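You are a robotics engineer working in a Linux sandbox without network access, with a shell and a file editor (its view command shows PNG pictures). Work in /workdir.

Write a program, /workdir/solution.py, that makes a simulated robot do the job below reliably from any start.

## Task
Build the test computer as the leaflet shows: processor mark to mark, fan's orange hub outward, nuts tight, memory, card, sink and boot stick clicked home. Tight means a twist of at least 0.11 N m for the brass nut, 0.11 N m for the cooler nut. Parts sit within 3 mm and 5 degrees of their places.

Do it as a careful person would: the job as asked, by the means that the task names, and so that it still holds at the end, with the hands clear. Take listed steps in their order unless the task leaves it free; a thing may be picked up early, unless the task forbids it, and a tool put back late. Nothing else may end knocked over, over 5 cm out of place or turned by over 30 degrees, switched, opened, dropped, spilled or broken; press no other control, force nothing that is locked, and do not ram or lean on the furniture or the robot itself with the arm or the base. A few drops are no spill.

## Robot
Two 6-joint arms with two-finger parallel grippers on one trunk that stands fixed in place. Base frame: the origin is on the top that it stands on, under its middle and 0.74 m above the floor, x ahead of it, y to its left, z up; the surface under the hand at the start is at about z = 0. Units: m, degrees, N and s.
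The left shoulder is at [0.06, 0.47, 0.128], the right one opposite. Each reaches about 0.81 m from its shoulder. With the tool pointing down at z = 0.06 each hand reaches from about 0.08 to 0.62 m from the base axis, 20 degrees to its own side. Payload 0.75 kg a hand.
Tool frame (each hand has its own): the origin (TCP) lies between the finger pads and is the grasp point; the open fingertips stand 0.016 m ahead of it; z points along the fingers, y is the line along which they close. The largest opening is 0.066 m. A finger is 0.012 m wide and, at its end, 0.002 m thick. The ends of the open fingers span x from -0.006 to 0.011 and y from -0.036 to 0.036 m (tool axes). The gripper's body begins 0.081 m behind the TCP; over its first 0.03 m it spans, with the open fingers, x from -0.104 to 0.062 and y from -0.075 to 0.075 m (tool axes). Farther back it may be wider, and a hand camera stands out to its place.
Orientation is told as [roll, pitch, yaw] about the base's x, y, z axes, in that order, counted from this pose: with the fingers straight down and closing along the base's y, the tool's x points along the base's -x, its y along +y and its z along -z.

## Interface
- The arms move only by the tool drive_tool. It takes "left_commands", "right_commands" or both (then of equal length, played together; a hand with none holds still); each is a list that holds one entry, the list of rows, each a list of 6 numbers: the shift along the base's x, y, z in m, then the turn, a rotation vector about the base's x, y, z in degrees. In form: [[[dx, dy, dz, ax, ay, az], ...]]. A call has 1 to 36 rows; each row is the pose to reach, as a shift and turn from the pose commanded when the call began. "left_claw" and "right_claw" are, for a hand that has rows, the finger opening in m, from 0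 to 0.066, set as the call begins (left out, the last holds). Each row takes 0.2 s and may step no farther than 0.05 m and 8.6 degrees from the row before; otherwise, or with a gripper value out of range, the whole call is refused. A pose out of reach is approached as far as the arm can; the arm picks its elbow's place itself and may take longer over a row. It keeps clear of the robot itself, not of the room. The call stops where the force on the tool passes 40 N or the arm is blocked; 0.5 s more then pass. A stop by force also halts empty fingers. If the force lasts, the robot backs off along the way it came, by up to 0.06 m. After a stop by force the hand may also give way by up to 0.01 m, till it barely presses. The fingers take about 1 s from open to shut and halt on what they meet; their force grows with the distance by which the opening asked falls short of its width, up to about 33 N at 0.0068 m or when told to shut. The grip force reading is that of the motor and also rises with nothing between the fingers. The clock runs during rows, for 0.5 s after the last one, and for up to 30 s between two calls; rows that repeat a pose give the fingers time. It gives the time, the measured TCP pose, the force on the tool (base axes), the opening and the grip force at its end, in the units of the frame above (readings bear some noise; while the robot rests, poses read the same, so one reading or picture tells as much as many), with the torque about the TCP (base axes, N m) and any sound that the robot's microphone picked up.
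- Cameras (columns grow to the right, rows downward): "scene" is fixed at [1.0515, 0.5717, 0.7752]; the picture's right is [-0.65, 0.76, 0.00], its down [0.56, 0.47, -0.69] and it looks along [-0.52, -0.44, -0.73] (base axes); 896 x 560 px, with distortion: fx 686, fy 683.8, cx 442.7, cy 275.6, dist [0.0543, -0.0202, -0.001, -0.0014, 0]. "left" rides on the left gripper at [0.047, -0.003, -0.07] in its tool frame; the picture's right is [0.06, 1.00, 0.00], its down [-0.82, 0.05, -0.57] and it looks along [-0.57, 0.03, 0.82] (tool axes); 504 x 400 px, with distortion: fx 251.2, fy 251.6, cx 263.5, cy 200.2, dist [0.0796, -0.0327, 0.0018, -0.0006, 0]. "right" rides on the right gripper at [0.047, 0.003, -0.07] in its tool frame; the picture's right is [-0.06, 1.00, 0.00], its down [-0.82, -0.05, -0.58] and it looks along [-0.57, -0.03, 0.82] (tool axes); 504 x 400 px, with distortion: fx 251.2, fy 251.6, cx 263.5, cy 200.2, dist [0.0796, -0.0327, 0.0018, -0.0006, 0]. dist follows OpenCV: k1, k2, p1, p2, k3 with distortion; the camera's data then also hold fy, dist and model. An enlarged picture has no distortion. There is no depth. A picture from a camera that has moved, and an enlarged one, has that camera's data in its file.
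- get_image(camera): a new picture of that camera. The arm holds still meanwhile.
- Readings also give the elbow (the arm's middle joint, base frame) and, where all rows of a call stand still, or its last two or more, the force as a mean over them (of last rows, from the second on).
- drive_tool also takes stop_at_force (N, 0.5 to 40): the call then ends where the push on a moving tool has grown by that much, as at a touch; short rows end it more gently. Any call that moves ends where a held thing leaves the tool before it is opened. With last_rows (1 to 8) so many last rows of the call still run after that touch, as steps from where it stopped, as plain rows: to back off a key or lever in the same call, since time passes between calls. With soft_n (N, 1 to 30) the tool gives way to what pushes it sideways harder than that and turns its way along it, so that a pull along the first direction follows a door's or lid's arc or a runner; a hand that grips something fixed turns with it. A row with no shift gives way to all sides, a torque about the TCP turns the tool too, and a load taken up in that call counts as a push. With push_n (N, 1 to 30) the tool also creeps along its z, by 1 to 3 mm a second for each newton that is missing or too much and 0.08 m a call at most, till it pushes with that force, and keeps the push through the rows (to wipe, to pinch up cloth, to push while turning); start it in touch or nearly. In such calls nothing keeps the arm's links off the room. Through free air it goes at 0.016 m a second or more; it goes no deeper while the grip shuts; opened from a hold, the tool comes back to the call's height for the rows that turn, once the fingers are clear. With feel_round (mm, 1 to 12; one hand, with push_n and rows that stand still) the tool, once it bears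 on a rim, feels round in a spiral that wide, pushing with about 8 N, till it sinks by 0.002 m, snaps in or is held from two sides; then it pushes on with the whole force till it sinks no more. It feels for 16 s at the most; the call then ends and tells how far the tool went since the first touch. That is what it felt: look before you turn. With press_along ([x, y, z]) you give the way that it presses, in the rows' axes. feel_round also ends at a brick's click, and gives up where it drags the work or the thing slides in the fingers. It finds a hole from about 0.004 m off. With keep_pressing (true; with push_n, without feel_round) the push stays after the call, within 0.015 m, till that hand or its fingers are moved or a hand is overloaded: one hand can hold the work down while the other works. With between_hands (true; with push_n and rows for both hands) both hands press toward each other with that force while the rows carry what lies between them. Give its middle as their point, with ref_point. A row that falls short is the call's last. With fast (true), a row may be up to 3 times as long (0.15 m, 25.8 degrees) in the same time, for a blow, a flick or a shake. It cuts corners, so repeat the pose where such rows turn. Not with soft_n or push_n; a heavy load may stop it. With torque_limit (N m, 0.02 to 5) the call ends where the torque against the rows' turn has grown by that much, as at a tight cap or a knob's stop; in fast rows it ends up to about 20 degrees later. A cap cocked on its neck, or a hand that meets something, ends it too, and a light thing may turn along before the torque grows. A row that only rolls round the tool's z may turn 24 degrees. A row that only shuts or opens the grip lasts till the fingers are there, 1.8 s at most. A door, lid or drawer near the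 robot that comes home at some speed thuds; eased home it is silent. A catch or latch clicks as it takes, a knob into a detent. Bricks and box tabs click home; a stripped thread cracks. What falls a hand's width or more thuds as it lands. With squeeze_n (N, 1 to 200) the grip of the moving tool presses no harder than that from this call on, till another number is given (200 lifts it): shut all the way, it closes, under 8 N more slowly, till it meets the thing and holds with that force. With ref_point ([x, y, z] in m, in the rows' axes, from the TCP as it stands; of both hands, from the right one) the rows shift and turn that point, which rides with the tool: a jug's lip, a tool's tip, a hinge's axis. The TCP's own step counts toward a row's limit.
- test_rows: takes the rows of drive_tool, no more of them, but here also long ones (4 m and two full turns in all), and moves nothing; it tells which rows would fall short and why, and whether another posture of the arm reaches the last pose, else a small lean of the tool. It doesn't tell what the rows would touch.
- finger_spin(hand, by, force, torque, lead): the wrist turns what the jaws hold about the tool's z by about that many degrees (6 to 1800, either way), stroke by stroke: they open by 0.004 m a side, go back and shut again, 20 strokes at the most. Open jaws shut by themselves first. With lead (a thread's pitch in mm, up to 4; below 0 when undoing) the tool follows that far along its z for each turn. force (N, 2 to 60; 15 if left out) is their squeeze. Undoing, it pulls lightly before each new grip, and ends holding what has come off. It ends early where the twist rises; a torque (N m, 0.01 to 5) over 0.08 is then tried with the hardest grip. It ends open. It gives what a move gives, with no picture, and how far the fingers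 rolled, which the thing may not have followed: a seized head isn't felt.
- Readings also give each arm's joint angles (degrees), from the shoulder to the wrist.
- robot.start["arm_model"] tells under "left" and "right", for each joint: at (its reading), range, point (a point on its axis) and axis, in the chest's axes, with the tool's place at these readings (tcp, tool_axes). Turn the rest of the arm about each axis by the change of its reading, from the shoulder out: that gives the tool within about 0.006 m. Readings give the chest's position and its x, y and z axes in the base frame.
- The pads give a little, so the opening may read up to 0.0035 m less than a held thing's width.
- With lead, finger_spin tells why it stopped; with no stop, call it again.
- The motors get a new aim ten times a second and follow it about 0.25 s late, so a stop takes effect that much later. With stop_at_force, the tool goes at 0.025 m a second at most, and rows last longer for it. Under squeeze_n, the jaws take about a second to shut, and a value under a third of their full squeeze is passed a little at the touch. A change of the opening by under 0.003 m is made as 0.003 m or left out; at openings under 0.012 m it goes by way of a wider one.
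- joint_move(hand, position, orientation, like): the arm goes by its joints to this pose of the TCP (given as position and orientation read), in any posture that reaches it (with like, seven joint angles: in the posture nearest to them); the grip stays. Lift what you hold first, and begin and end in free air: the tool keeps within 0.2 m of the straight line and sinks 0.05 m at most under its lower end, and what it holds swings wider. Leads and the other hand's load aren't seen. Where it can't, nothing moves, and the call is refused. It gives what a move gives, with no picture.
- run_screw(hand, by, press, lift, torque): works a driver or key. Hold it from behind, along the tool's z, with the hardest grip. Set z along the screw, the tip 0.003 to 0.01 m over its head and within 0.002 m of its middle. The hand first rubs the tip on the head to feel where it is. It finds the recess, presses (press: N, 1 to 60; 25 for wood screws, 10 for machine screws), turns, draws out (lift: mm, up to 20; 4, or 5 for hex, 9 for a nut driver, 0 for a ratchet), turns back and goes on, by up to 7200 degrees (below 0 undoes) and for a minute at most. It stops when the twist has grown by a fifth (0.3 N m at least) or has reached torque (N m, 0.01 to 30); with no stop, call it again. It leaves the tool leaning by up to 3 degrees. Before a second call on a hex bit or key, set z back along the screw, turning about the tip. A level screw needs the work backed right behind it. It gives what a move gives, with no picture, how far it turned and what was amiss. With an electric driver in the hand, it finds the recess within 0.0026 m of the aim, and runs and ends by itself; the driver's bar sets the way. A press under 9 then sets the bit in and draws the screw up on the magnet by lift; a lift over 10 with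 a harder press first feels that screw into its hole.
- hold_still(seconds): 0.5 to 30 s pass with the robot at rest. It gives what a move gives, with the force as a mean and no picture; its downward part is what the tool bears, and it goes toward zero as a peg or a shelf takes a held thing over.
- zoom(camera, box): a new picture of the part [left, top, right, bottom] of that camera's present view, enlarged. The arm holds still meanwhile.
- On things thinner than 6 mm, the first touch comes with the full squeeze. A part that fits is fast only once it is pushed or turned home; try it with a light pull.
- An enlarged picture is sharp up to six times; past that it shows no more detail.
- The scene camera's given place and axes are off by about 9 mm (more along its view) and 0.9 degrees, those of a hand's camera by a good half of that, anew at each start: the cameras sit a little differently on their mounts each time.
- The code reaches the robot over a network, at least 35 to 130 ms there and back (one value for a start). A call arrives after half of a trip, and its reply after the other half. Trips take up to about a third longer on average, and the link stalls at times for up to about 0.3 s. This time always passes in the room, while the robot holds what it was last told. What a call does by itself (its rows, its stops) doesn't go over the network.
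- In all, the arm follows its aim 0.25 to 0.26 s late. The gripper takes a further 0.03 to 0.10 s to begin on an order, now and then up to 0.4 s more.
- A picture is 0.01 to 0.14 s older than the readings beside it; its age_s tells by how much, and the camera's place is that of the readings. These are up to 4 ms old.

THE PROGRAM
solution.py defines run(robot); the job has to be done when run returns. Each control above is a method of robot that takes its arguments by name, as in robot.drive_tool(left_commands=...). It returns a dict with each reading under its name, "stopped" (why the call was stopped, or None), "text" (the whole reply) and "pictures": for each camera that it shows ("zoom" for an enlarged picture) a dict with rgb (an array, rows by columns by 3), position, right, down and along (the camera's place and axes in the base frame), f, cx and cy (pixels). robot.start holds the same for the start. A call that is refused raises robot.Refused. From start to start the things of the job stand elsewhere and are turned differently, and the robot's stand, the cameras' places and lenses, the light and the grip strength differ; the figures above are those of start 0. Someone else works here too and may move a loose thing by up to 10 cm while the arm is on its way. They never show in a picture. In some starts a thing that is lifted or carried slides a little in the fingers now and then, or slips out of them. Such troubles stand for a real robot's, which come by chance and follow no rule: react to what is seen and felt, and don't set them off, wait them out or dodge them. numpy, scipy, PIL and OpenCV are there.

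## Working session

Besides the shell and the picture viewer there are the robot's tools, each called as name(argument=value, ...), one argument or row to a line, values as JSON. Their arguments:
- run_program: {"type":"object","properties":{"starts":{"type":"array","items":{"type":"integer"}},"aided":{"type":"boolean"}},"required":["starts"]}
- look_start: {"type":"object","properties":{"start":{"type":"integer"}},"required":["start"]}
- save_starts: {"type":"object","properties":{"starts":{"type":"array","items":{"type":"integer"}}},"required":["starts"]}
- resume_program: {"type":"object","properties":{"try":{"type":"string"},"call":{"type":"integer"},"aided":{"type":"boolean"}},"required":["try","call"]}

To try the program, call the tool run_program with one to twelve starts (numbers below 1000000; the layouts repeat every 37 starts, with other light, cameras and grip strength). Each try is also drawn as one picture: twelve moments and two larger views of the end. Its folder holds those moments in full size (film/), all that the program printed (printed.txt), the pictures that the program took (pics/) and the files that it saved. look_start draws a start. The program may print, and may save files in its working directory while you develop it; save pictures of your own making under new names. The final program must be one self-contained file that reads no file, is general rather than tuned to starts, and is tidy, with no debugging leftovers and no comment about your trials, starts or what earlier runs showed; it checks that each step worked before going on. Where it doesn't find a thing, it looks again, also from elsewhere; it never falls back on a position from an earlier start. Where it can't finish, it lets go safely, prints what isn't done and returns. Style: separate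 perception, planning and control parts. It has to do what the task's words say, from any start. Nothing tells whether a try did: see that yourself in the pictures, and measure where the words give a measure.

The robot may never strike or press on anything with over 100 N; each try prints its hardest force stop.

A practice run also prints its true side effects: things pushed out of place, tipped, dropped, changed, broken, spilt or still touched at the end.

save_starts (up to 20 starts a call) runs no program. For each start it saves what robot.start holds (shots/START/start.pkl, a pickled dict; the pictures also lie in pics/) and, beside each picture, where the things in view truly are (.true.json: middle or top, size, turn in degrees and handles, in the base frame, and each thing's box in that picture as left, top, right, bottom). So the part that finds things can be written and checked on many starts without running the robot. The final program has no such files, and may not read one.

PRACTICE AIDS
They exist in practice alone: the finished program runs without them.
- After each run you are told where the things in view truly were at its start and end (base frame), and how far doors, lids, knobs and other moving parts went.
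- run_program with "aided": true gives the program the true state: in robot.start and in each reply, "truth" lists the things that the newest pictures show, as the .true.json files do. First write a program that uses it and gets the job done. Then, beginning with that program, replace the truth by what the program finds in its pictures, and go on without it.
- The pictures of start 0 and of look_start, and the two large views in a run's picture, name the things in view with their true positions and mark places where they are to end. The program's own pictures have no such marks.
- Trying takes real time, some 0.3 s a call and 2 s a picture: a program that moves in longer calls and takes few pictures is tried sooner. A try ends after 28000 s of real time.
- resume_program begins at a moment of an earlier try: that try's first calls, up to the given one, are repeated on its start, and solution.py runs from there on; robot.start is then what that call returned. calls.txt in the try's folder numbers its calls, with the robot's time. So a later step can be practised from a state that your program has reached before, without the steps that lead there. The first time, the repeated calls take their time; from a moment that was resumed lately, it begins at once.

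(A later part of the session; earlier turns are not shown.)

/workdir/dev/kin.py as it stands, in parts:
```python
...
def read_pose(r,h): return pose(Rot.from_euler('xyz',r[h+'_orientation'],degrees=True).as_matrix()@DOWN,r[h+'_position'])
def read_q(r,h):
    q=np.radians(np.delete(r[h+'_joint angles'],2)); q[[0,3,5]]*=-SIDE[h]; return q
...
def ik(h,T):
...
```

```bash
cd /workdir; cat src/c_vision.py; cat dev/kin.py; cat dev/he.py; cat dev/rec.py; cat py
```

```text
# ======================================================================================
# Perception: pictures, drawings of the models, and fitting one to the other
# ======================================================================================

NEAR = 0.012


class View:
    """A picture without distortion and the camera that took it."""

    def __init__(self, picture, place=None):
        self.f, self.centre = picture["f"], np.array([picture["cx"], picture["cy"]], float)
        self.rgb = np.asarray(picture["rgb"])
        if "dist" in picture:
            lens = np.array([[self.f, 0, self.centre[0]], [0, picture["fy"], self.centre[1]], [0, 0, 1]])
            plain = np.array([[self.f, 0, self.centre[0]], [0, self.f, self.centre[1]], [0, 0, 1]])
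            maps = cv2.initUndistortRectifyMap(lens, np.array(picture["dist"], float), None, plain,
                                               self.rgb.shape[1::-1], cv2.CV_32FC1)
            self.rgb = cv2.remap(self.rgb, *maps, cv2.INTER_CUBIC, borderMode=cv2.BORDER_REPLICATE)
        self.size = np.array(self.rgb.shape[1::-1])
        self.told = camera_pose(picture)
        self.pose = self.told if place is None else place
        self.others = []
        self._tones, self._gradients = {}, {}

    def project(self, points):
        local = carry(inverse(self.pose), points)
        depth = local[..., 2]
        return local[..., :2] / np.maximum(depth, 1e-4)[..., None] * self.f + self.centre, depth

    def slopes(self, pixels):
        return (pixels - self.centre) / self.f

    def rays(self, pixels):
        slopes = self.slopes(np.asarray(pixels, float))
        return np.concatenate([slopes, np.ones_like(slopes[..., :1])], axis=-1) @ self.pose[:3, :3].T

    def on_level(self, pixels, height):
        rays = self.rays(pixels)
        return self.pose[:3, 3] + rays * (height - self.pose[2, 3]) / rays[..., 2:]

    def inside(self, pixels, margin=0):
        return ((pixels >= margin) & (pixels <= self.size - 1 - margin)).all(axis=-1)

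    def tones(self, blur):
        if blur not in self._tones:
            self._tones[blur] = cv2.GaussianBlur(tone(self.rgb), (0, 0), blur)
        return self._tones[blur]

    def gradients(self, blur):
        """The steps in tone across and down the picture, on the scale of the blur."""
        if blur not in self._gradients:
            self._gradients[blur] = [cv2.Sobel(self.tones(blur), cv2.CV_32F, *order, scale=2.5 * blur / 8)
                                     for order in ((1, 0), (0, 1))]
        return self._gradients[blur]


def camera_pose(picture):
    left, _, right = np.linalg.svd(np.array([picture["right"], picture["down"], picture["along"]], float).T)
    return pose(left @ right, picture["position"])


def tone(rgb):
    """Colours on a scale on which a change of light is nearly a constant offset."""
    return np.log(np.asarray(rgb, np.float32) + 25)


def sample(image, pixels):
    pixels = pixels.astype(np.float32)
    return cv2.remap(image, pixels[..., 0], pixels[..., 1], cv2.INTER_LINEAR, borderMode=cv2.BORDER_REPLICATE)


@dataclass
class Hits:
    depth: np.ndarray
    body: np.ndarray
    normal: np.ndarray
    colour: np.ndarray

    def shaded(self):
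        return self.colour * (0.72 + 0.28 * self.normal[:, 2:])


def cast(view, pixels, bodies):
    """What the rays through these pixels meet first among bodies, a list of (shape, pose)."""
    count = len(pixels)
    hits = Hits(np.full(count, np.inf), np.full(count, -1), np.zeros((count, 3)), np.zeros((count, 3)))
    rays = view.rays(pixels)
    for index, (shape, place) in enumerate(bodies):
        corners, depth = view.project(carry(place, shape.bounds))
        low, high = corners.min(axis=1), corners.max(axis=1)
        ahead = depth.max(axis=1) > NEAR
        cut = depth.min(axis=1) < 1e-3
        low[cut], high[cut] = -1e6, 1e6
        solids = np.flatnonzero(ahead & (high >= 0).all(axis=1) & (low <= view.size).all(axis=1))
        if not len(solids):
            continue
        low, high = low[solids], high[solids]
        near = np.flatnonzero(((pixels >= low.min(axis=0)) & (pixels <= high.max(axis=0))).all(axis=1))
        u, v = pixels[near, :1], pixels[near, 1:]
        ray, solid = np.nonzero((u >= low[:, 0]) & (u <= high[:, 0]) & (v >= low[:, 1]) & (v <= high[:, 1]))
        if not len(ray):
            continue
        ray, solid = near[ray], solids[solid]
        counts = shape.plane_count[solid]
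        pair, rank = ranges(counts)
        plane = shape.first_plane[solid][pair] + rank
        normals = shape.planes[:, :3] @ place[:3, :3].T
        outside = shape.planes[:, :3] @ carry(inverse(place), view.pose[:3, 3]) + shape.planes[:, 3]
        slope = np.einsum("ij,ij->i", normals[plane], rays[ray[pair]]) + 1e-12
        reach = -outside[plane] / slope
        starts = np.cumsum(counts) - counts
        entering = np.where(slope < 0, reach, -np.inf)
        enter = np.maximum.reduceat(entering, starts)
        leave = np.minimum.reduceat(np.where(slope < 0, np.inf, reach), starts)
        face = np.maximum.reduceat(np.where(entering == enter[pair], plane, 0), starts)
        met = np.flatnonzero((enter < leave) & (enter > NEAR) & (enter < hits.depth[ray]))
        met = met[np.argsort(-enter[met], kind="stable")]
        hits.depth[ray[met]] = enter[met]
        hits.body[ray[met]] = index
        hits.normal[ray[met]] = normals[face[met]]
        hits.colour[ray[met]] = shape.colours[solid[met]]
    return hits


@dataclass
class Outline:
    """Points on the visible edges of some bodies, and the step in colour expected across each."""
    points: np.ndarray
    tangents: np.ndarray
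    steps: np.ndarray
    body: np.ndarray
    edge: np.ndarray


def image_normals(view, points, tangents):
    pixels, depth = view.project(points)
    along = unit(view.project(points + 1e-4 * tangents)[0] - pixels)
    return pixels, along[:, ::-1] * [1, -1], depth


def outline(view, bodies, others, spacing, gap=1.5, limit=900):
    """Edge points of bodies, about spacing pixels apart, that neither they nor others hide."""
    eye = view.pose[:3, 3]
    found = []
    for index, (shape, place) in enumerate(bodies):
        ends = carry(place, shape.edge_ends)
        normals = shape.edge_normals @ place[:3, :3].T
        facing = np.einsum("ijk,ik->ij", normals, eye - ends[:, 0]) > 0
        sharp = (normals[:, 0] * normals[:, 1]).sum(axis=1) < 0.85
        pixels, depth = view.project(ends)
        wanted = np.where(sharp, facing.any(axis=1), facing[:, 0] != facing[:, 1]) & (depth.max(axis=1) > NEAR)
        wanted &= (depth.min(axis=1) < NEAR) | ((pixels.max(axis=1) > 0) & (pixels.min(axis=1) < view.size)).all(axis=1)
        span = ends[:, 1] - ends[:, 0]
        sight = unit(ends.mean(axis=1) - eye)
        length = np.linalg.norm(np.cross(span, sight), axis=1) * view.f / np.maximum(depth.mean(axis=1), 0.06)
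        scatter = (np.arange(len(length)) * 0.618) % 1
        counts = np.where(wanted & (length > 0.5), np.floor(length / spacing + scatter), 0).astype(int)
        edge, rank = ranges(counts)
        points = ends[edge, 0] + span[edge] * ((rank + 0.5) / counts[edge])[:, None]
        found.append((points, unit(span[edge]), np.full(len(edge), index), edge))
    points, tangents, body, edge = (np.concatenate(column) for column in zip(*found))
    pixels, normals, depth = image_normals(view, points, tangents)
    keep = np.flatnonzero(view.inside(pixels, 4) & (depth > NEAR))
    if len(keep) > 2 * limit:
        keep = keep[np.linspace(0, len(keep) - 1, 2 * limit).astype(int)]
    count = len(keep)
    sides = np.concatenate([pixels[keep] - gap * normals[keep], pixels[keep] + gap * normals[keep]])
    hits = cast(view, sides, bodies + others)
    met = np.isfinite(hits.depth)
    spots = eye + view.rays(sides) * np.where(met, hits.depth, 0)[:, None]
    own = np.tile(points[keep], (2, 1))
    on_face = met & (np.abs(((spots - own) * hits.normal).sum(axis=1)) < 0.15 * MM)
    on_face &= (np.linalg.norm(spots - own, axis=1) < 12 * gap * np.tile(depth[keep], 2) / view.f)
    on_face &= hits.body == np.tile(body[keep], 2)
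    hidden = ~on_face & (hits.depth < np.tile(depth[keep], 2) - 0.5 * MM - 4 * gap * np.tile(depth[keep], 2) / view.f)
    first, second = slice(0, count), slice(count, None)
    colours = tone(hits.shaded())
    steps = np.where((met[first] & met[second])[:, None], colours[second] - colours[first], 0)
    flat = ((hits.normal[first] * hits.normal[second]).sum(axis=1) > 0.9) & (np.abs(steps).max(axis=1) < 0.03)
    flat &= np.abs(((spots[first] - spots[second]) * hits.normal[first]).sum(axis=1)) < 2 * MM
    good = (on_face[first] | on_face[second]) & ~hidden[first] & ~hidden[second] & ~flat
    keep = keep[good]
    return Outline(points[keep], tangents[keep], steps[good], body[keep], edge[keep])


def edge_strength(changes, steps):
    """How well changes of tone (..., points, offsets, 3) suit the steps that the model expects."""
    size = np.linalg.norm(changes, axis=-1)
    expected = np.linalg.norm(steps, axis=-1)[:, None]
    agreement = np.einsum("...ijk,ik->...ij", changes, unit(steps)) / (size + 1e-6)
    certainty = np.clip((expected - 0.35) / 0.7, 0, 1)
    return size * (1 - certainty + certainty * np.clip(0.4 + agreement, 0, 1))


def nearby_edges(view, pixels, normals, steps, reach, blur):
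    """Edges along each normal within reach: their offsets and strengths (zero where there is none)."""
    offsets = np.arange(-reach - 2, reach + 3) * max(1.0, blur * 0.75)
    line = pixels[:, None] + offsets[None, :, None] * normals[:, None]
    side = 1.5 * blur * normals[:, None, ::-1] * [1, -1]
    image = view.tones(blur)
    profile = sample(image, line) + sample(image, line + side) + sample(image, line - side)
    strength = edge_strength((profile[:, 2:] - profile[:, :-2]) / 3, steps)
    before, middle, after = strength[:, :-2], strength[:, 1:-1], strength[:, 2:]
    peak = (middle > before) & (middle >= after)
    fraction = np.where(peak, 0.5 * (before - after) / np.minimum(before - 2 * middle + after, -1e-9), 0)
    return offsets[2:-2] + fraction * (offsets[1] - offsets[0]), np.where(peak, middle, 0)


def motion_rows(view, points, normals, centre):
    """Pixels that each point moves along its normal for a shift and a turn about centre."""
    pixels, depth = view.project(points)
    pull = np.c_[normals, -(normals * view.slopes(pixels)).sum(axis=1)] * (view.f / depth)[:, None]
    pull = pull @ view.pose[:3, :3].T
    return np.c_[pull, np.cross(points - centre, pull)]


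def spread(shifts, turns):
    """Covariance of a pose from standard deviations in millimetres and degrees."""
    return np.diag(np.r_[np.broadcast_to(shifts, 3) * MM, np.broadcast_to(turns, 3) * DEG] ** 2) + 1e-14 * np.eye(6)


def motion(step, centre):
    return shift(step[:3]) @ turn_about(step[3:], centre)


def moved(bodies, change):
    return [(shape, change @ place) for shape, place in bodies]


@dataclass
class Fit:
    """A rigid correction about a centre, how sure it is, and how well the pictures bear it out."""
    step: np.ndarray
    centre: np.ndarray
    information: np.ndarray
    support: float
    count: int
    surprise: float

    @property
    def change(self):
        return motion(self.step, self.centre)


def edge_scores(view, edges, steps, centre, blur):
    """For each trial step: the summed strength of the picture's edges under the moved outline."""
    turns = Rotation.from_rotvec(steps[:, 3:]).as_matrix()
    to_camera = view.pose[:3, :3].T
    origin = (centre + steps[:, :3] - view.pose[:3, 3]) @ to_camera.T
    local = (to_camera @ turns).astype(np.float32) @ (edges.points - centre).T.astype(np.float32)
    local += origin[:, :, None]
    scale = view.f / np.maximum(local[:, 2], NEAR)
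    u, v = local[:, 0] * scale + np.float32(view.centre[0]), local[:, 1] * scale + np.float32(view.centre[1])
    normals = image_normals(view, edges.points, edges.tangents)[1].astype(np.float32)
    across, down = (cv2.remap(image, u.astype(np.float32), v.astype(np.float32), cv2.INTER_LINEAR)
                    for image in view.gradients(blur))
    changes = across * normals[:, :1] + down * normals[:, 1:]
    lengthwise = np.abs(across * normals[:, 1:] - down * normals[:, :1]).sum(axis=2).T
    strength = np.maximum(edge_strength(changes.transpose(1, 0, 2), edges.steps.astype(np.float32)) - 0.3 * lengthwise, 0)
    return (strength / (strength + 0.25)).sum(axis=0)


def search(views, bodies, centre, prior, tries=1200, keep=30):
    """The likeliest steps within the prior, found by narrowing a cloud of trial steps on ever sharper pictures."""
    outlines = [(view, outline(view, bodies, view.others, 5, limit=260 // len(views))) for view in views]
    outlines = [(view, edges) for view, edges in outlines if len(edges.points) > 5]
    if not outlines:
        return np.zeros((1, 6))
    rows = np.concatenate([motion_rows(view, edges.points, image_normals(view, edges.points, edges.tangents)[1], centre)
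                           for view, edges in outlines])
    root = np.linalg.cholesky(prior)
    sizes, axes = np.linalg.eigh((rows @ root).T @ (rows @ root) / len(rows))
    pixels, basis = np.sqrt(np.maximum(sizes, 1e-9)), root @ axes
    if pixels.max() < 1.2:
        return np.zeros((1, 6))
    random = np.random.default_rng(0)
    blur = max(1.0, np.round(np.prod(np.sort(np.maximum(pixels, 1))[-3:]) ** (1 / 3) / 3))
    cloud = random.normal(size=(2 * tries, 6)) * np.where(pixels > blur / 2, 1.15, 0.3)
    cloud[0] = 0
    for _ in range(12):
        scores = sum(edge_scores(view, edges, cloud @ basis.T, centre, blur) for view, edges in outlines) / len(rows)
        best = cloud[np.argsort(-(scores - 0.002 * (cloud ** 2).sum(axis=1)))]
        best = distinct(best[:8 * keep], pixels, 0.8 * blur)[:keep]
        if blur <= 1 and len(cloud) < tries:
            break
        jitter = np.minimum(0.6 * blur / pixels, 0.5)
        blur = max(1.0, np.floor(blur / 1.4))
        parents = best[(random.random(tries // 2) ** 2 * len(best)).astype(int)]
        cloud = np.concatenate([best, parents + random.normal(size=parents.shape) * jitter])
    return distinct(best, pixels, 4)[:3] @ basis.T


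def distinct(ranked, scales, distance):
    """The ranked points without those that lie close to a better one."""
    close = np.linalg.norm((ranked[:, None] - ranked[None]) * scales, axis=2) < distance
    kept = []
    for index in range(len(ranked)):
        if not close[index, kept].any():
            kept.append(index)
    return ranked[kept]


def polish(views, bodies, centre, prior, step, reaches):
    """Least squares of the distances between the model's edges and the pictures', under the prior."""
    firmness = np.linalg.inv(prior)
    for stage, reach in enumerate(reaches):
        if stage in (0, 2):
            drawn = motion(step, centre)
            outlines = [outline(view, moved(bodies, drawn), view.others, 4, limit=500) for view in views]
        change = motion(step, centre) @ inverse(drawn)
        information, pull, met, count = np.zeros((6, 6)), np.zeros(6), 0.0, 0
        for view, edges in zip(views, outlines):
            if len(edges.points) < 4:
                continue
            points = carry(change, edges.points)
            pixels, normals, _ = image_normals(view, points, edges.tangents @ change[:3, :3].T)
            offsets, strength = nearby_edges(view, pixels, normals, edges.steps, int(reach) + 1, 0.8)
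            strength = strength / (strength + 0.12) * (strength > 0.025)
            pick = np.arange(len(points)), (strength * np.exp(-2 * (offsets / reach) ** 2)).argmax(axis=1)
            miss = offsets[pick]
            weight = strength[pick] / (1 + (miss / (0.25 * reach)) ** 2) ** 2 / (0.4 * reach) ** 2
            rows = motion_rows(view, points, normals, centre + step[:3])
            information += rows.T @ (rows * weight[:, None])
            pull += rows.T @ (weight * miss)
            met += (np.minimum(strength[pick] / 0.4, 1) * np.exp(-0.5 * (miss / 0.8) ** 2)).sum()
            count += len(points)
        step = step + np.linalg.solve(information + firmness, pull - firmness @ step)
    return Fit(step, centre, information, met / max(count, 1), count, np.sqrt(step @ firmness @ step))


def fit(views, bodies, centre, prior):
    """The rigid correction of bodies that makes them agree best with the views."""
    fits = [polish(views, bodies, centre, prior, step, (4, 3, 3, 2, 2)) for step in search(views, bodies, centre, prior)]
    most = max(found.count for found in fits) + 1
    return max(fits, key=lambda found: found.support * np.sqrt(found.count / most) - 0.004 * found.surprise ** 2)
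import numpy as np
from scipy.spatial.transform import Rotation as Rot
def rx(a): c,s=np.cos(a),np.sin(a); return np.array([[1,0,0],[0,c,-s],[0,s,c]])
def ry(a): c,s=np.cos(a),np.sin(a); return np.array([[c,0,s],[0,1,0],[-s,0,c]])
def rz(a): c,s=np.cos(a),np.sin(a); return np.array([[c,-s,0],[s,c,0],[0,0,1]])
DOWN=np.diag([-1.,1,-1])
SIDE={'left':1,'right':-1}
def pose(R,p):
    T=np.eye(4); T[:3,:3]=R; T[:3,3]=p; return T
def read_pose(r,h): return pose(Rot.from_euler('xyz',r[h+'_orientation'],degrees=True).as_matrix()@DOWN,r[h+'_position'])
def read_q(r,h):
    q=np.radians(np.delete(r[h+'_joint angles'],2)); q[[0,3,5]]*=-SIDE[h]; return q
def rpy(T): return Rot.from_matrix(T[:3,:3]@DOWN).as_euler('xyz',degrees=True)
UP=np.array([0.05955,0,0.3]); FORE=0.3; TOOL=0.1997; SZ=0.128
def fk(h,q,UP=UP,FORE=FORE,TOOL=TOOL,S=None):
    S=np.array([0.06,0.47*SIDE[h],SZ]) if S is None else S
    A=rz(q[0]); e=S+A@ry(q[1])@UP; B=A@ry(q[1]+q[2]); w=e+B[:,2]*FORE
    R=B@rz(q[3])@ry(q[4])@rz(q[5]); return pose(R,w+R[:,2]*TOOL)
def ik(h,T):
    w=T[:3,3]-T[:3,2]*TOOL-[0.06,0.47*SIDE[h],SZ]
    a=np.arctan2(w[1],w[0]); r=np.hypot(w[0],w[1]); d=np.linalg.norm(w); L=np.linalg.norm(UP); off=np.arctan2(UP[0],UP[2])
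    c=(d*d-L*L-FORE**2)/(2*L*FORE)
    if abs(c)>1: return None
    b=np.arccos(c); s=np.arctan2(r,w[2])-np.arctan2(FORE*np.sin(b),L+FORE*c)
    M=(rz(a)@ry(s+b)).T@T[:3,:3]
    return np.array([a,s-off,b+off,np.arctan2(M[1,2],M[0,2]),np.arccos(np.clip(M[2,2],-1,1)),np.arctan2(M[2,1],-M[2,0])])
import pickle,time
from mfit import *
from kin import read_pose, read_q, fk
SH={n:f() for n,f in dict(trays=trays,leaflet=leaflet,frame=frame,board=board,coin=coin,sink=sink,processor=processor,cf=contact_frame,cooler=cooler,fan=fan,memory=memory,card=card,boot=boot_stick,drive=drive).items()}
def statics(L,fan=True):
    B=[('trays',at()),('leaflet',at()),('frame',at()),('board',at(67,-320,19.6)),('coin',at(147,412,4)),('sink',at(90,300,4)),('processor',at(83,235,12)),('cf',at(7,240,12)),('cooler',at(-90,375,4)),('card',at(-113,-340,4)),('boot',at(90,348,4)),('drive',at(10,300,4)),('drive',at(10,340,4))]
    B+=[('memory',at(45,y,4)@pose(rot(X*-1.85*DEG))) for y in (380,418)]+([('fan',at(-90,235,4))] if fan else [])
    return [(SH[n],L@T) for n,T in B]
def mount(h):
    s=1 if h=='left' else -1
    return pose(rot(Z*-s*3.43*DEG)@rot(Y*-35.05*DEG)@rot(Z*90*DEG),np.array([47.3,-s*2.9,-70.3])*MM)
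def fingers(T,o): return [(FINGERS[s],T@shift(Y*s*o/2)) for s in (1,-1)]
import pickle,numpy as np
class Rec:
    """wraps robot and logs each call"""
    def __init__(s,robot): s.r=robot; s.start=robot.start; s.Refused=robot.Refused; s.log=[('start',{},robot.start)]
    def __getattr__(s,n):
        def f(**k):
            r=getattr(s.r,n)(**k); s.log.append((n,k,r)); return r
        return f
    def save(s): pickle.dump(s.log,open('log.pkl','wb'))
#!/bin/bash
export PYTHONPATH=/workdir/dev:$PYTHONPATH OMP_NUM_THREADS=1 OPENBLAS_NUM_THREADS=1
rm -f /workdir/pics/t.png
exec python "$@"
```

```bash
cd /workdir; cat dev/mfit.py; cat dev/lib.py; cat solution.py; ls runs/008_start0 runs/007_start0; ls start0 start0/pics; ls shots/0 shots/0/pics
```

```text
"""dev: joint refinement of camera poses and model parameters on edges"""
import sys,json; sys.path.insert(0,'/workdir/dev')
import numpy as np, cv2
from PIL import Image
for f in ('a_geometry','b_models','c_vision'): exec(open(f'/workdir/src/{f}.py').read())
from lib import load_pic, rectify, save
np.set_printoptions(precision=2,suppress=True,linewidth=170)
def getview(name):
    p=load_pic('/workdir/data/'+name); v=View(p); v.name=name
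    if 'fitted' in p: v.pose=np.array(p['fitted'])
    return v
def putview(v):
    p=json.load(open(f'/workdir/data/{v.name}.json')); p['fitted']=v.pose.tolist(); json.dump(p,open(f'/workdir/data/{v.name}.json','w'))
class C:
    def __init__(s,v): s.rgb=v.rgb; s.f=s.fy=v.f; s.cx,s.cy=v.centre; s.R=v.pose[:3,:3]; s.p=v.pose[:3,3]
def rect(v,x0,x1,y0,y1,z,res=0.2,grid=10,T=None,gain=1):
    c=C(v)
    if T is not None: P=inverse(T)@v.pose; c.R=P[:3,:3]; c.p=P[:3,3]
    if gain!=1: c.rgb=(255*(c.rgb/255)**(1/gain)).astype(np.uint8)
    return rectify(c,x0,x1,y0,y1,z,res,grid)
def crop(v,P,half,out=500,bodies=None,others=[],gain=1):
    """crop round the 3D point P (m); half in m"""
    uv,d=v.project(np.array(P)); h=half*v.f/d; k=out/(2*h)
    M=np.array([[k,0,out/2-k*uv[0]],[0,k,out/2-k*uv[1]]]); im=cv2.warpAffine(v.rgb,M,(out,out),flags=cv2.INTER_CUBIC)
    if gain!=1: im=(255*(im/255)**(1/gain)).astype(np.uint8)
    if bodies:
        w=View(dict(f=v.f*k,cx=v.centre[0]*k+M[0,2],cy=v.centre[1]*k+M[1,2],rgb=im,position=[0,0,0],right=X,down=Y,along=Z),v.pose); im=draw(w,bodies,others)
    return im
def draw(v,bodies,others=[],col=(255,0,255),im=None,spacing=5):
    im=v.rgb.copy() if im is None else im
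    o=outline(v,bodies,others,spacing,limit=20000)
    for p in v.project(o.points)[0]: cv2.circle(im,(int(round(p[0]*16)),int(round(p[1]*16))),8,col,-1,cv2.LINE_AA,4)
    return im
def tile(ims,cols):
    h=max(i.shape[0] for i in ims); w=max(i.shape[1] for i in ims); rows=-(-len(ims)//cols)
    out=np.zeros((h*rows,w*cols,3),np.uint8)
    for k,i in enumerate(ims): out[k//cols*h:k//cols*h+i.shape[0],k%cols*w:k%cols*w+i.shape[1]]=i
    return out
def refine(views,build,params,free,reaches,cams=True,sigma=2.0,others=lambda v:[],spacing=6,quiet=False):
    """build(params, view) -> [(solids, pose)]"""
    params=dict(params); free=list(free)
    for reach in reaches:
        n=len(free)+(6*len(views) if cams else 0); H=np.zeros((n,n)); g=np.zeros(n); stats=[]
        H[:len(free),:len(free)]+=np.eye(len(free))/sigma**2
        for vi,v in enumerate(views):
            raw=build(params,v)
            if not raw: continue
            bodies=[(Shape(s),T) for s,T in raw]
            o=outline(v,bodies,others(v),spacing,limit=3000)
            if len(o.points)<5: continue
            px,nm,dep=image_normals(v,o.points,o.tangents); blur=1.0 if reach<8 else 2.0 if reach<25 else 4.0
            off,st=nearby_edges(v,px,nm,o.steps,int(reach/max(1,blur*.75))+1,blur)
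            st=st/(st+0.12)*(st>0.025); sc=st*np.exp(-0.5*(off/(reach*.5))**2); k=sc.argmax(1); i=np.arange(len(k)); r=off[i,k]; w=st[i,k]/(1+(r/(reach*.3))**2)/4
            rows=motion_rows(v,o.points,nm,np.zeros(3)); J=np.zeros((len(r),n))
            # barycentric weights of each point on its solid's corners
            ia=np.zeros((len(r),2),int); fr=np.zeros(len(r)); base=0; allc=[]
            for bi,(sh,T) in enumerate(bodies):
                cs=np.concatenate([s.corners for s in sh.solids])*MM; own=np.concatenate([[j]*len(s.corners) for j,s in enumerate(sh.solids)])
                for e in np.unique(o.edge[o.body==bi]):
                    m=(o.body==bi)&(o.edge==e); cand=np.flatnonzero(own==sh.edge_owner[e]); a,b=sh.edge_ends[e]
                    ia[m]=[base+cand[np.abs(cs[cand]-q).sum(1).argmin()] for q in (a,b)]
                    fr[m]=(carry(inverse(T),o.points[m])-a)@(b-a)/((b-a)@(b-a))
                base+=len(cs)
            cor=lambda raw:np.concatenate([carry(T,np.concatenate([s.corners for s in ss])*MM) for ss,T in raw]); c0=cor(raw)
            for j,name in enumerate(free):
                d=(cor(build({**params,name:params[name]+0.01},v))-c0)/0.01
                J[:,j]=((d[ia[:,0]]*(1-fr)[:,None]+d[ia[:,1]]*fr[:,None])*rows[:,:3]).sum(1)
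            if cams:
                s=slice(len(free)+6*vi,len(free)+6*vi+6); J[:,s]=rows
            H+=J.T@(J*w[:,None]); g+=J.T@(w*r); stats.append(f'{v.name}:{len(r)}/{np.median(np.abs(r[w>0])):.2f}')
        if cams: H[len(free):,len(free):]+=np.eye(6*len(views))/0.01**2
        d=np.linalg.solve(H,g)
        for j,name in enumerate(free): params[name]+=d[j]
        if cams:
            for vi,v in enumerate(views):
                e=d[len(free)+6*vi:][:6]; v.pose=inverse(pose(rot(e[3:]),e[:3]))@v.pose
    sd=np.sqrt(np.diag(np.linalg.inv(H)))
    if not quiet: print(' '.join(stats)); print(', '.join(f'{k}={params[k]:.2f}'+(f'(±{sd[j]:.1f})' if sd[j]>.15 else '') for j,k in enumerate(free)))
    return params
def uncrop(v,P,half,out,uv):
    c,d=v.project(np.array(P)); h=half*v.f/d; k=out/(2*h); return (np.array(uv,float)%out-out/2)/k+c
def tri(obs):
    A=np.zeros((3,3)); b=np.zeros(3)
    for v,uv in obs:
        d=unit(v.rays(np.array([uv]))[0]); M=np.eye(3)-np.outer(d,d); A+=M; b+=M@v.pose[:3,3]
    return np.linalg.solve(A,b)/MM
import json, pickle, numpy as np, cv2
from PIL import Image
from scipy.spatial.transform import Rotation as Rot
def load_pic(path):
    d=json.load(open(path+'.json')); d['rgb']=np.array(Image.open(path+'.png').convert('RGB')); return d
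class Cam:
    def __init__(s,p):
        s.rgb=p.get('rgb'); s.f=p['f']; s.fy=p.get('fy',p['f']); s.cx=p['cx']; s.cy=p['cy']
        s.dist=np.array(p.get('dist',[0]*5),float)
        R=np.array([p['right'],p['down'],p['along']],float).T
        u,_,vt=np.linalg.svd(R); s.R=u@vt; s.p=np.array(p['position'],float)
        s.K=np.array([[s.f,0,s.cx],[0,s.fy,s.cy],[0,0,1]])
    def proj(s,P):
        Q=(np.asarray(P,float).reshape(-1,3)-s.p)@s.R
        return cv2.projectPoints(Q,np.zeros(3),np.zeros(3),s.K,s.dist)[0].reshape(-1,2)
    def ray(s,uv):
        n=cv2.undistortPoints(np.asarray(uv,float).reshape(-1,1,2),s.K,s.dist).reshape(-1,2)
        return np.c_[n,np.ones(len(n))]@s.R.T
    def back(s,uv,z):
        d=s.ray(uv); return s.p+d*((z-s.p[2])/d[:,2])[:,None]
def rectify(c,x0,x1,y0,y1,z,res=0.2,grid=10):
    """top view in mm at height z: columns = y, rows = x"""
    ys=np.arange(y0,y1,res); xs=np.arange(x0,x1,res)
    P=np.stack(list(np.meshgrid(xs,ys,indexing='ij'))+[np.full((len(xs),len(ys)),z)],-1)/1000
    Q=(P.reshape(-1,3)-c.p)@c.R; uv=(Q[:,:2]/Q[:,2:]*[c.f,c.fy]+[c.cx,c.cy]).reshape(len(xs),len(ys),2).astype(np.float32)
    im=cv2.remap(c.rgb,uv[...,0],uv[...,1],cv2.INTER_CUBIC)
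    if grid:
        for y in np.arange(np.ceil(y0/grid)*grid,y1,grid):
            u=int(round((y-y0)/res)); cv2.putText(im,f'{y:g}',(u-12,12),0,0.38,(255,255,0),1)
            for x in np.arange(np.ceil(x0/grid)*grid,x1,grid):
                v=int(round((x-x0)/res)); cv2.drawMarker(im,(u,v),(255,0,255),0,5)
        for x in np.arange(np.ceil(x0/grid)*grid,x1,grid):
            cv2.putText(im,f'{x:g}',(0,int(round((x-x0)/res))+4),0,0.38,(255,255,0),1)
    return im
def save(im,name): Image.fromarray(im).save(f'/workdir/pics/{name}.png')
import numpy as np, os, sys, time, pickle
sys.path.insert(0,'/workdir/dev')
from kin import *
from rec import Rec
def tool(p,yaw,lean,side=0): return pose(rz(np.radians(yaw))@rx(np.radians(side))@ry(-np.radians(lean))@DOWN,p)
def run(robot):
    robot=Rec(robot)
    try: go(robot)
    finally: robot.save()
def go(robot):
    fy=[t for t in robot.start['truth'] if t['name']=='test frame'][0]['centre'][1]
    r=robot.drive_tool(left_commands=[[[0,0,0.04*i,0,0,0] for i in range(1,4)]],right_commands=[[[0,0,0.04*i,0,0,0] for i in range(1,4)]],left_claw=0,right_claw=0)
    C={}
    def jm(h,T): C[h]=T; r=robot.joint_move(hand=h,position=list(T[:3,3]),orientation=list(rpy(T))); r['C']=dict(C)
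    def to(Ts,n=1,hold=0,**k):
        a={}
        for h,T in Ts.items():
            d=np.r_[T[:3,3]-C[h][:3,3],Rot.from_matrix(T[:3,:3]@C[h][:3,:3].T).as_rotvec(degrees=True)]
            a[h+'_commands']=[[list(d*min(i,n)/n) for i in range(1,n+1+hold)]]; C[h]=T
        r=robot.drive_tool(**a,**k); r['C']=dict(C); return r
    if fy>0:
        for P in ((.33,.5,.25,0,0,0),(.5,.3,.2,10,25,10)):
            for h,s in SIDE.items(): jm(h,tool([P[0],s*P[1],P[2]],P[3],P[4],P[5]))
            Q={h:ik(h,C[h]) for h in SIDE}
            for i,sg in enumerate([1]*5+[-1]*9+[1]*6):
                Q['left']=Q['left']+np.radians(.25*sg)*np.array([1,1,-1,1,1,1]); Q['right']=Q['right']+np.radians(.6*sg)*np.array([1,1,1,1,1,1])
                to({h:fk(h,Q[h]) for h in SIDE})
                if i in(4,13,15): r=robot.hold_still(seconds=1.5); r['C']=dict(C)
    else:
        for lean,side in ((0,0),(30,0),(0,20)):
            T={'left':tool([.45,fy+.53,.012],0,lean,side),'right':tool([.36,fy-.52,.012],0,lean,side)}
            up=lambda z:{h:pose(None or np.eye(3),[0,0,z])@T[h] for h in T}
            for h in SIDE: jm(h,up(.25)[h])
            to(up(.025),8)
            for z in (.015,.005,-.002,-.008,-.014,-.02,-.026,-.014,0,.02):
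                r=to(up(z),1,1)
                if r['stopped']: print(r['stopped']); break
            to(up(.03))
            if lean==0 and side==0:
                r=to(up(-.02),5,stop_at_force=6); print(r['text'][:300]); r=robot.drive_tool(left_commands=[[[0,0,.03,0,0,0]]],right_commands=[[[0,0,.03,0,0,0]]])
            robot.drive_tool(left_commands=[[[0,0,0.04*i,0,0,0] for i in range(1,5)]],right_commands=[[[0,0,0.04*i,0,0,0] for i in range(1,5)]])
runs/007_start0:
calls.txt
film
film.png
log.pkl
pics
printed.txt
solution.py

runs/008_start0:
calls.txt
film
film.png
log.pkl
pics
printed.txt
solution.py
start0:
pics

start0/pics:
000_left.json
000_left.png
000_right.json
000_right.png
000_scene.json
000_scene.png
shots/0:
pics
start.pkl

shots/0/pics:
000_left.json
000_left.png
000_left.true.json
000_right.json
000_right.png
000_right.true.json
000_scene.json
000_scene.png
000_scene.true.json
```

View /workdir/start0/pics/000_scene.png

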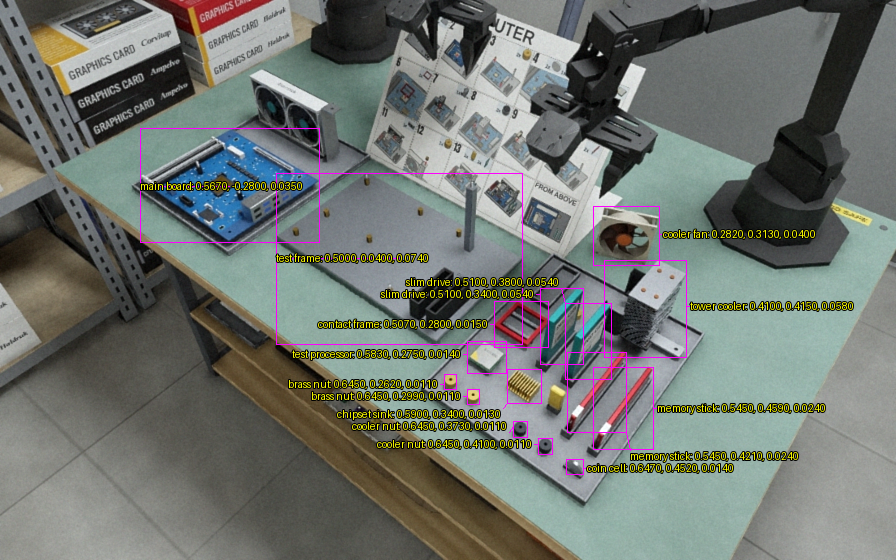

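```bash
cd /workdir; ./py - <<'E'
import json,pickle
for t in json.load(open('shots/0/pics/000_scene.true.json')): print(t)
L=pickle.load(open('runs/008_start0/log.pkl','rb'))
print(L[0][2]['text'][:1500]); 
for i in (1,2,8): print(L[i][0],L[i][2]['text'],'\n')
print([ (l[0][:5],l[2]['t']) for l in L[:14]])
E
```

```text
time_s
things
t: 0.0
left_position: [0.4075, 0.2776, 0.2128]
left_orientation: [0.5, 1.0, -0.1]
left_force: [0.9, 0.1, -0.2]
left_torque: [0.03, 0.01, 0.02]
left_opening: 0.066
left_grip_force: 0.1
left_joint angles: [29.0, 8.1, 0.0, 82.6, 0.1, 90.4, 28.8]
left_elbow: [0.149, 0.4209, 0.417]
right_position: [0.2845, -0.0313, 0.2106]
right_orientation: [-1.2, 0.7, 0.6]
right_force: [-0.3, -1.0, 0.4]
right_torque: [0.05, -0.01, -0.01]
right_opening: 0.066
right_grip_force: 0.0
right_joint angles: [62.9, 30.3, 0.0, 49.5, 0.1, 101.6, 62.2]
right_elbow: [0.152, -0.2899, 0.3571]
chest position: [0.0, -0.0001, 0.128]
chest axes: [[1.0, -0.0002, 0.0], [0.0002, 1.0, 0.0], [0.0, 0.0, 1.0]]
drive_tool t: 1.2
left_position: [0.4072, 0.2777, 0.2935]
left_orientation: [0.6, 1.0, -0.2]
left_force: [-6.1, 3.0, -4.9]
left_torque: [-0.07, -0.02, -0.04]
left_opening: 0.0
left_grip_force: 25.5
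left_joint angles: [29.0, 10.2, 0.0, 64.2, 0.0, 106.7, 28.8]
left_elbow: [0.1579, 0.416, 0.4131]
right_position: [0.2843, -0.0313, 0.2742]
right_orientation: [-1.2, 0.6, 0.7]
right_force: [-1.0, -3.2, 0.4]
right_torque: [0.07, -0.09, -0.02]
right_opening: 0.0
right_grip_force: 24.4
right_joint angles: [62.9, 43.1, 0.0, 13.0, 0.0, 125.3, 62.2]
right_elbow: [0.1731, -0.2491, 0.3059]
right hand out of reach, approached as far as the arm can: row 2 (row 2: joint 5 at its end (1 is at the shoulder); short by 0.018 m and 0.0 degrees)
left joints allow a turn about the tool's z of: [200.0, -140.0]
right joints allow a turn about the tool's z of: [110.0, -230.0]
chest position: [0.0, -0.0001, 0.128]
chest axes: [[1.0, 0.0, 0.0], [0.0, 1.0, 0.0], [0.0, 0.0, 1.0]] 

joint_move t: 2.8
left_position: [0.332, 0.4984, 0.2455]
left_orientation: [0.0, 1.1, -0.2]
left_force: [5.9, -0.5, 1.8]
left_torque: [0.01, 0.07, 0.03]
left_opening: 0.0
left_grip_force: 26.0
left_joint angles: [-5.9, -15.5, 0.0, 103.2, -0.1, 93.4, -6.1]
left_elbow: [0.0369, 0.4678, 0.4329]
right_position: [0.2844, -0.0311, 0.2744]
right_orientation: [-1.1, 0.6, 0.7]
right_force: [-1.3, -3.0, 0.0]
right_torque: [0.04, -0.07, -0.03]
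right_opening: 0.0
right_grip_force: 23.8
right_joint angles: [62.9, 43.2, 0.0, 12.7, 0.0, 125.3, 62.2]
right_elbow: [0.1731, -0.2491, 0.3059]
chest position: [0.0, -0.0001, 0.128]
chest axes: [[1.0, 0.0001, 0.0], [-0.0001, 1.0, 0.0], [0.0, 0.0, 1.0]] 

drive_tool t: 9.5
left_position: [0.3285, 0.5079, 0.2451]
left_orientation: [0.7, 2.2, 0.1]
left_force: [-2.6, -2.0, -1.6]
left_torque: [-0.02, 0.01, 0.06]
left_opening: 0.0
left_grip_force: 25.6
left_joint angles: [-7.3, -15.2, 0.0, 103.0, -1.0, 94.4, -7.4]
left_elbow: [0.0391, 0.4669, 0.433]
right_position: [0.3176, -0.4768, 0.2212]
right_orientation: [3.6, 8.8, 0.4]
right_force: [0.9, -0.1, 1.7]
right_torque: [-0.03, -0.07, 0.11]
right_opening: 0.0
right_grip_force: 24.3
right_joint angles: [-3.8, -13.3, 0.0, 106.2, 2.9, 96.1, -3.9]
right_elbow: [0.0492, -0.4689, 0.4339]
left joints allow a turn about the tool's z of: [160.0, -180.0]
right joints allow a turn about the tool's z of: [170.0, -170.0]
chest position: [0.0, -0.0001, 0.128]
chest axes: [[1.0, 0.0, 0.0], [0.0, 1.0, 0.0], [0.0, 0.0, 1.0]] 

[('start', 0.0), ('drive', 1.2), ('joint', 2.8), ('joint', 5.4), ('drive', 6.2), ('drive', 7.0), ('drive', 7.8), ('drive', 8.7), ('drive', 9.5), ('hold_', 11.6), ('drive', 12.4), ('drive', 13.2), ('drive', 14.0), ('drive', 14.8)]
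```

```bash
cd /workdir; ./py - <<'E'
import pickle,numpy as np
from kin import *
np.set_printoptions(precision=2,suppress=True,linewidth=190)
L=pickle.load(open('runs/008_start0/log.pkl','rb'))
for h in ('left','right'):
  print(h)
  for n,k,r in L[3:28]:
    if 'C' in r and h in r['C']:
        qc=ik(h,r['C'][h]); q=ik(h,read_pose(r,h))
        print(n[:5],np.degrees(qc-q),np.degrees(q-read_q(r,h)),r[h+'_force'],r[h+'_torque'])
E
```

```text
left
joint [ 0.4  -0.81 -0.26 -0.12 -0.02  0.19] [-0.06  0.05 -0.05  0.02 -0.01 -0.05] [5.1, 0.6, 3.4] [-0.03, 0.04, 0.06]
drive [ 0.16 -0.48 -0.6   0.13  0.34 -0.05] [ 0.03 -0.02  0.03  0.02 -0.12 -0.06] [3.1, -0.1, 0.8] [-0.02, 0.08, 0.06]
drive [ 0.21 -0.22 -0.83  0.22  0.07 -0.1 ] [ 0.03 -0.03  0.01 -0.02 -0.   -0.06] [-2.3, -1.7, -1.6] [-0.06, -0.06, 0.07]
drive [ 0.43 -0.04 -1.02  0.06  0.28  0.09] [-0.04  0.04 -0.05 -0.01 -0.06  0.  ] [-4.6, -1.1, -1.5] [-0.04, -0.08, -0.05]
drive [ 0.31 -0.25 -0.76  0.04 -0.09  0.35] [-0.07 -0.   -0.06 -0.04 -0.04 -0.1 ] [-5.0, -2.3, -2.7] [-0.05, -0.04, 0.04]
drive [ 0.27  0.03 -1.09  0.28  0.22  0.3 ] [ 0.02 -0.03  0.03 -0.03 -0.1  -0.11] [-2.6, -2.0, -1.6] [-0.02, 0.01, 0.06]
hold_ [ 0.09 -0.02 -1.    0.27  0.17  0.12] [ 0.    0.01  0.03 -0.02 -0.05 -0.03] [-3.5, -2.1, -1.3] [-0.05, 0.0, 0.04]
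drive [-0.16 -0.27 -0.73  0.02 -0.1  -0.13] [ 0.    0.02  0.01 -0.02 -0.03 -0.03] [-3.7, -0.5, -2.6] [-0.02, -0.07, -0.03]
drive [-0.39 -0.49 -0.46 -0.09 -0.11 -0.24] [-0.02 -0.01 -0.01  0.04 -0.07 -0.07] [1.4, 1.0, 0.7] [0.05, 0.04, -0.02]
drive [-0.13 -0.77 -0.19 -0.32 -0.35  0.01] [-0.03  0.02 -0.03  0.02 -0.08 -0.07] [1.6, 1.5, 0.5] [0.07, 0.1, -0.07]
drive [-0.15 -0.99  0.03 -0.43 -0.32  0.11] [-0.06 -0.01 -0.   -0.02 -0.05 -0.02] [5.1, 1.5, 2.5] [0.06, 0.04, -0.05]
drive [-0.05 -0.91 -0.11 -0.32 -0.05 -0.17] [-0.01 -0.04  0.09  0.02 -0.08  0.01] [5.2, 1.1, 3.1] [0.06, 0.06, -0.03]
drive [-0.34 -1.01 -0.05 -0.15 -0.1  -0.43] [ 0.03  0.01  0.09 -0.1  -0.08  0.02] [5.6, 2.2, 3.4] [0.05, 0.09, -0.03]
drive [-0.29 -0.94 -0.21 -0.37 -0.07 -0.19] [-0.07 -0.01 -0.01 -0.03 -0.06 -0.07] [5.4, 1.6, 2.4] [0.05, 0.06, -0.08]
drive [-0.24 -0.85 -0.23 -0.18 -0.03 -0.12] [-0.07  0.05 -0.04  0.03 -0.05 -0.09] [5.5, 0.2, 1.7] [0.07, 0.05, -0.07]
drive [-0.1  -1.01 -0.14 -0.42 -0.1   0.12] [-0.06 -0.04  0.12  0.02 -0.13 -0.08] [5.4, 1.6, 3.2] [0.08, 0.07, -0.06]
hold_ [-0.15 -1.04 -0.13 -0.33 -0.19  0.08] [-0.01 -0.01  0.01 -0.07 -0.04 -0.04] [4.7, 1.5, 2.4] [0.04, 0.06, -0.08]
drive [ 0.12 -0.77 -0.4  -0.08  0.06  0.35] [ 0.07 -0.03  0.03 -0.07 -0.04 -0.06] [3.5, -0.4, 1.0] [0.05, 0.01, 0.04]
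drive [ 0.29 -0.48 -0.65  0.07  0.27  0.41] [ 0.05 -0.07  0.03 -0.07 -0.   -0.07] [1.0, -1.1, -0.6] [-0.04, -0.08, 0.08]
hold_ [ 0.28 -0.48 -0.63 -0.03  0.26  0.4 ] [-0.04  0.03  0.01  0.03  0.01 -0.06] [0.6, -1.3, -0.6] [-0.02, -0.07, 0.07]
drive [ 0.06 -0.23 -0.86  0.17  0.09  0.09] [ 0.03  0.03 -0.01 -0.02 -0.07  0.01] [-1.9, -1.7, -2.5] [-0.08, -0.02, 0.05]
drive [ 0.34 -0.12 -0.97 -0.1   0.09  0.33] [ 0.   -0.03 -0.05  0.   -0.02 -0.09] [-4.8, -1.3, -3.7] [-0.06, -0.07, 0.06]
drive [ 0.2   0.03 -1.11  0.14  0.33  0.19] [-0.01 -0.03  0.04  0.01 -0.01 -0.1 ] [-5.1, -0.8, -4.2] [-0.01, -0.11, 0.07]
drive [ 0.31 -0.16 -0.94  0.22  0.03  0.19] [ 0.03  0.01  0.02 -0.02 -0.06 -0.15] [-3.8, -2.0, -3.8] [-0.06, -0.07, 0.11]
joint [-0.05 -0.4  -0.98  0.28 -0.35 -0.33] [-0.01  0.01 -0.04  0.03  0.   -0.09] [-5.4, 3.6, -2.4] [-0.02, 0.13, -0.03]
right
joint [-0.55 -0.86 -0.04  0.09  0.   -0.35] [ 0.01  0.   -0.08  0.01 -0.03  0.01] [5.8, 0.5, 3.8] [0.01, 0.03, -0.09]
drive [ 0.18 -0.26  0.    0.09  0.19  0.34] [-0.02  0.   -0.02  0.01 -0.02  0.02] [1.5, -0.5, 2.2] [-0.06, -0.06, -0.01]
drive [ 0.48  0.06 -0.07  0.06  0.08  0.69] [-0.02 -0.01  0.05  0.04 -0.    0.07] [0.8, 0.0, 3.4] [-0.04, -0.09, 0.09]
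drive [ 0.29 -0.32  0.11  0.37  0.06  0.34] [-0.03  0.07 -0.03  0.03  0.01  0.12] [2.0, -1.9, 3.1] [-0.01, -0.08, 0.11]
drive [ 0.24 -0.08 -0.19  0.24  0.28  0.31] [ 0.02  0.03 -0.03 -0.04 -0.01  0.05] [1.1, -1.3, 2.4] [-0.06, -0.05, 0.1]
drive [ 0.46 -0.2  -0.03  0.03  0.2   0.5 ] [ 0.    0.05  0.01  0.07 -0.03  0.06] [0.9, -0.1, 1.7] [-0.03, -0.07, 0.11]
hold_ [ 0.42 -0.21 -0.13  0.04  0.21  0.46] [ 0.04 -0.04  0.01 -0.04 -0.04  0.1 ] [1.2, -0.9, 2.5] [-0.01, -0.07, 0.11]
drive [-0.24 -0.78 -0.71 -0.19 -0.11 -0.14] [-0.   -0.07 -0.01 -0.01 -0.02  0.1 ] [0.7, 0.6, -0.4] [0.04, 0.08, -0.12]
drive [-0.16 -0.93 -1.15 -0.29 -0.21 -0.09] [ 0.02 -0.02  0.03  0.09 -0.02  0.05] [-1.2, 0.6, -3.4] [0.03, 0.06, -0.05]
drive [-0.1  -0.85 -1.31 -0.19  0.01 -0.03] [-0.04 -0.   -0.01 -0.01 -0.04  0.09] [0.2, 1.0, -4.0] [-0.01, 0.09, -0.04]
drive [-0.31 -0.96 -1.17 -0.01 -0.05 -0.17] [-0.03  0.01  0.05  0.01 -0.08  0.02] [-0.5, 0.5, -3.8] [0.05, 0.05, -0.11]
drive [-0.54 -0.99 -1.08  0.15 -0.23 -0.24] [ 0.    0.04  0.06 -0.05 -0.09  0.  ] [-1.1, 0.2, -4.1] [0.04, 0.08, -0.05]
drive [-0.15 -0.95 -1.16 -0.24 -0.15 -0.33] [ 0.01 -0.    0.04  0.04 -0.08 -0.01] [-0.3, 1.1, -4.3] [0.07, 0.05, -0.08]
drive [-0.42 -0.87 -1.16 -0.07 -0.13 -0.57] [-0.02  0.01 -0.06 -0.03 -0.1   0.03] [0.3, 0.3, -3.6] [0.03, 0.06, -0.09]
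drive [-0.37 -0.76 -1.22 -0.14 -0.06 -0.34] [ 0.03  0.01  0.01 -0.06 -0.07  0.1 ] [0.0, 1.5, -3.0] [0.04, 0.08, -0.08]
drive [-0.34 -1.03 -1.08 -0.07 -0.39 -0.2 ] [-0.    0.08 -0.04  0.07 -0.04  0.06] [-0.3, 0.8, -2.8] [0.06, 0.09, -0.08]
hold_ [-0.28 -0.91 -1.07 -0.02 -0.21 -0.16] [-0.06 -0.04  0.06  0.02 -0.02  0.01] [-0.1, 1.0, -2.5] [0.06, 0.09, -0.07]
drive [ 0.26 -0.22 -0.46  0.43  0.06  0.3 ] [-0.   -0.03  0.04 -0.03 -0.08  0.06] [-0.5, -0.5, -0.1] [-0.07, -0.05, 0.11]
drive [ 0.42 -0.11  0.06  0.15 -0.13  0.37] [-0.06  0.06  0.02  0.05  0.01 -0.01] [-0.1, -1.6, 3.2] [-0.06, -0.09, 0.07]
hold_ [ 0.37 -0.16 -0.03  0.16 -0.1   0.31] [-0.01  0.01  0.01  0.04 -0.03  0.05] [0.0, -1.3, 2.6] [-0.04, -0.05, 0.06]
drive [ 0.39 -0.16 -0.02  0.21 -0.01  0.22] [-0.03  0.01  0.   -0.01 -0.02  0.04] [0.8, -1.7, 3.0] [-0.09, -0.05, 0.08]
drive [ 0.35 -0.14  0.13  0.31 -0.05  0.07] [ 0.01 -0.01 -0.05 -0.01 -0.08 -0.01] [0.7, -0.6, 3.9] [-0.07, -0.05, 0.08]
drive [ 0.32 -0.08  0.01  0.38  0.13  0.4 ] [ 0.04  0.03 -0.03  0.02 -0.06  0.06] [1.1, -1.0, 3.2] [-0.05, -0.04, 0.09]
drive [ 0.31 -0.07  0.07  0.22  0.18  0.33] [ 0.04 -0.08  0.01  0.08 -0.01  0.03] [1.3, -0.3, 3.6] [-0.05, -0.06, 0.08]
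joint [ 0.34 -0.14  0.    0.14  0.12  0.35] [ 0.02 -0.01 -0.02  0.06 -0.05  0.01] [1.5, -0.5, 2.5] [-0.07, -0.05, 0.11]
```

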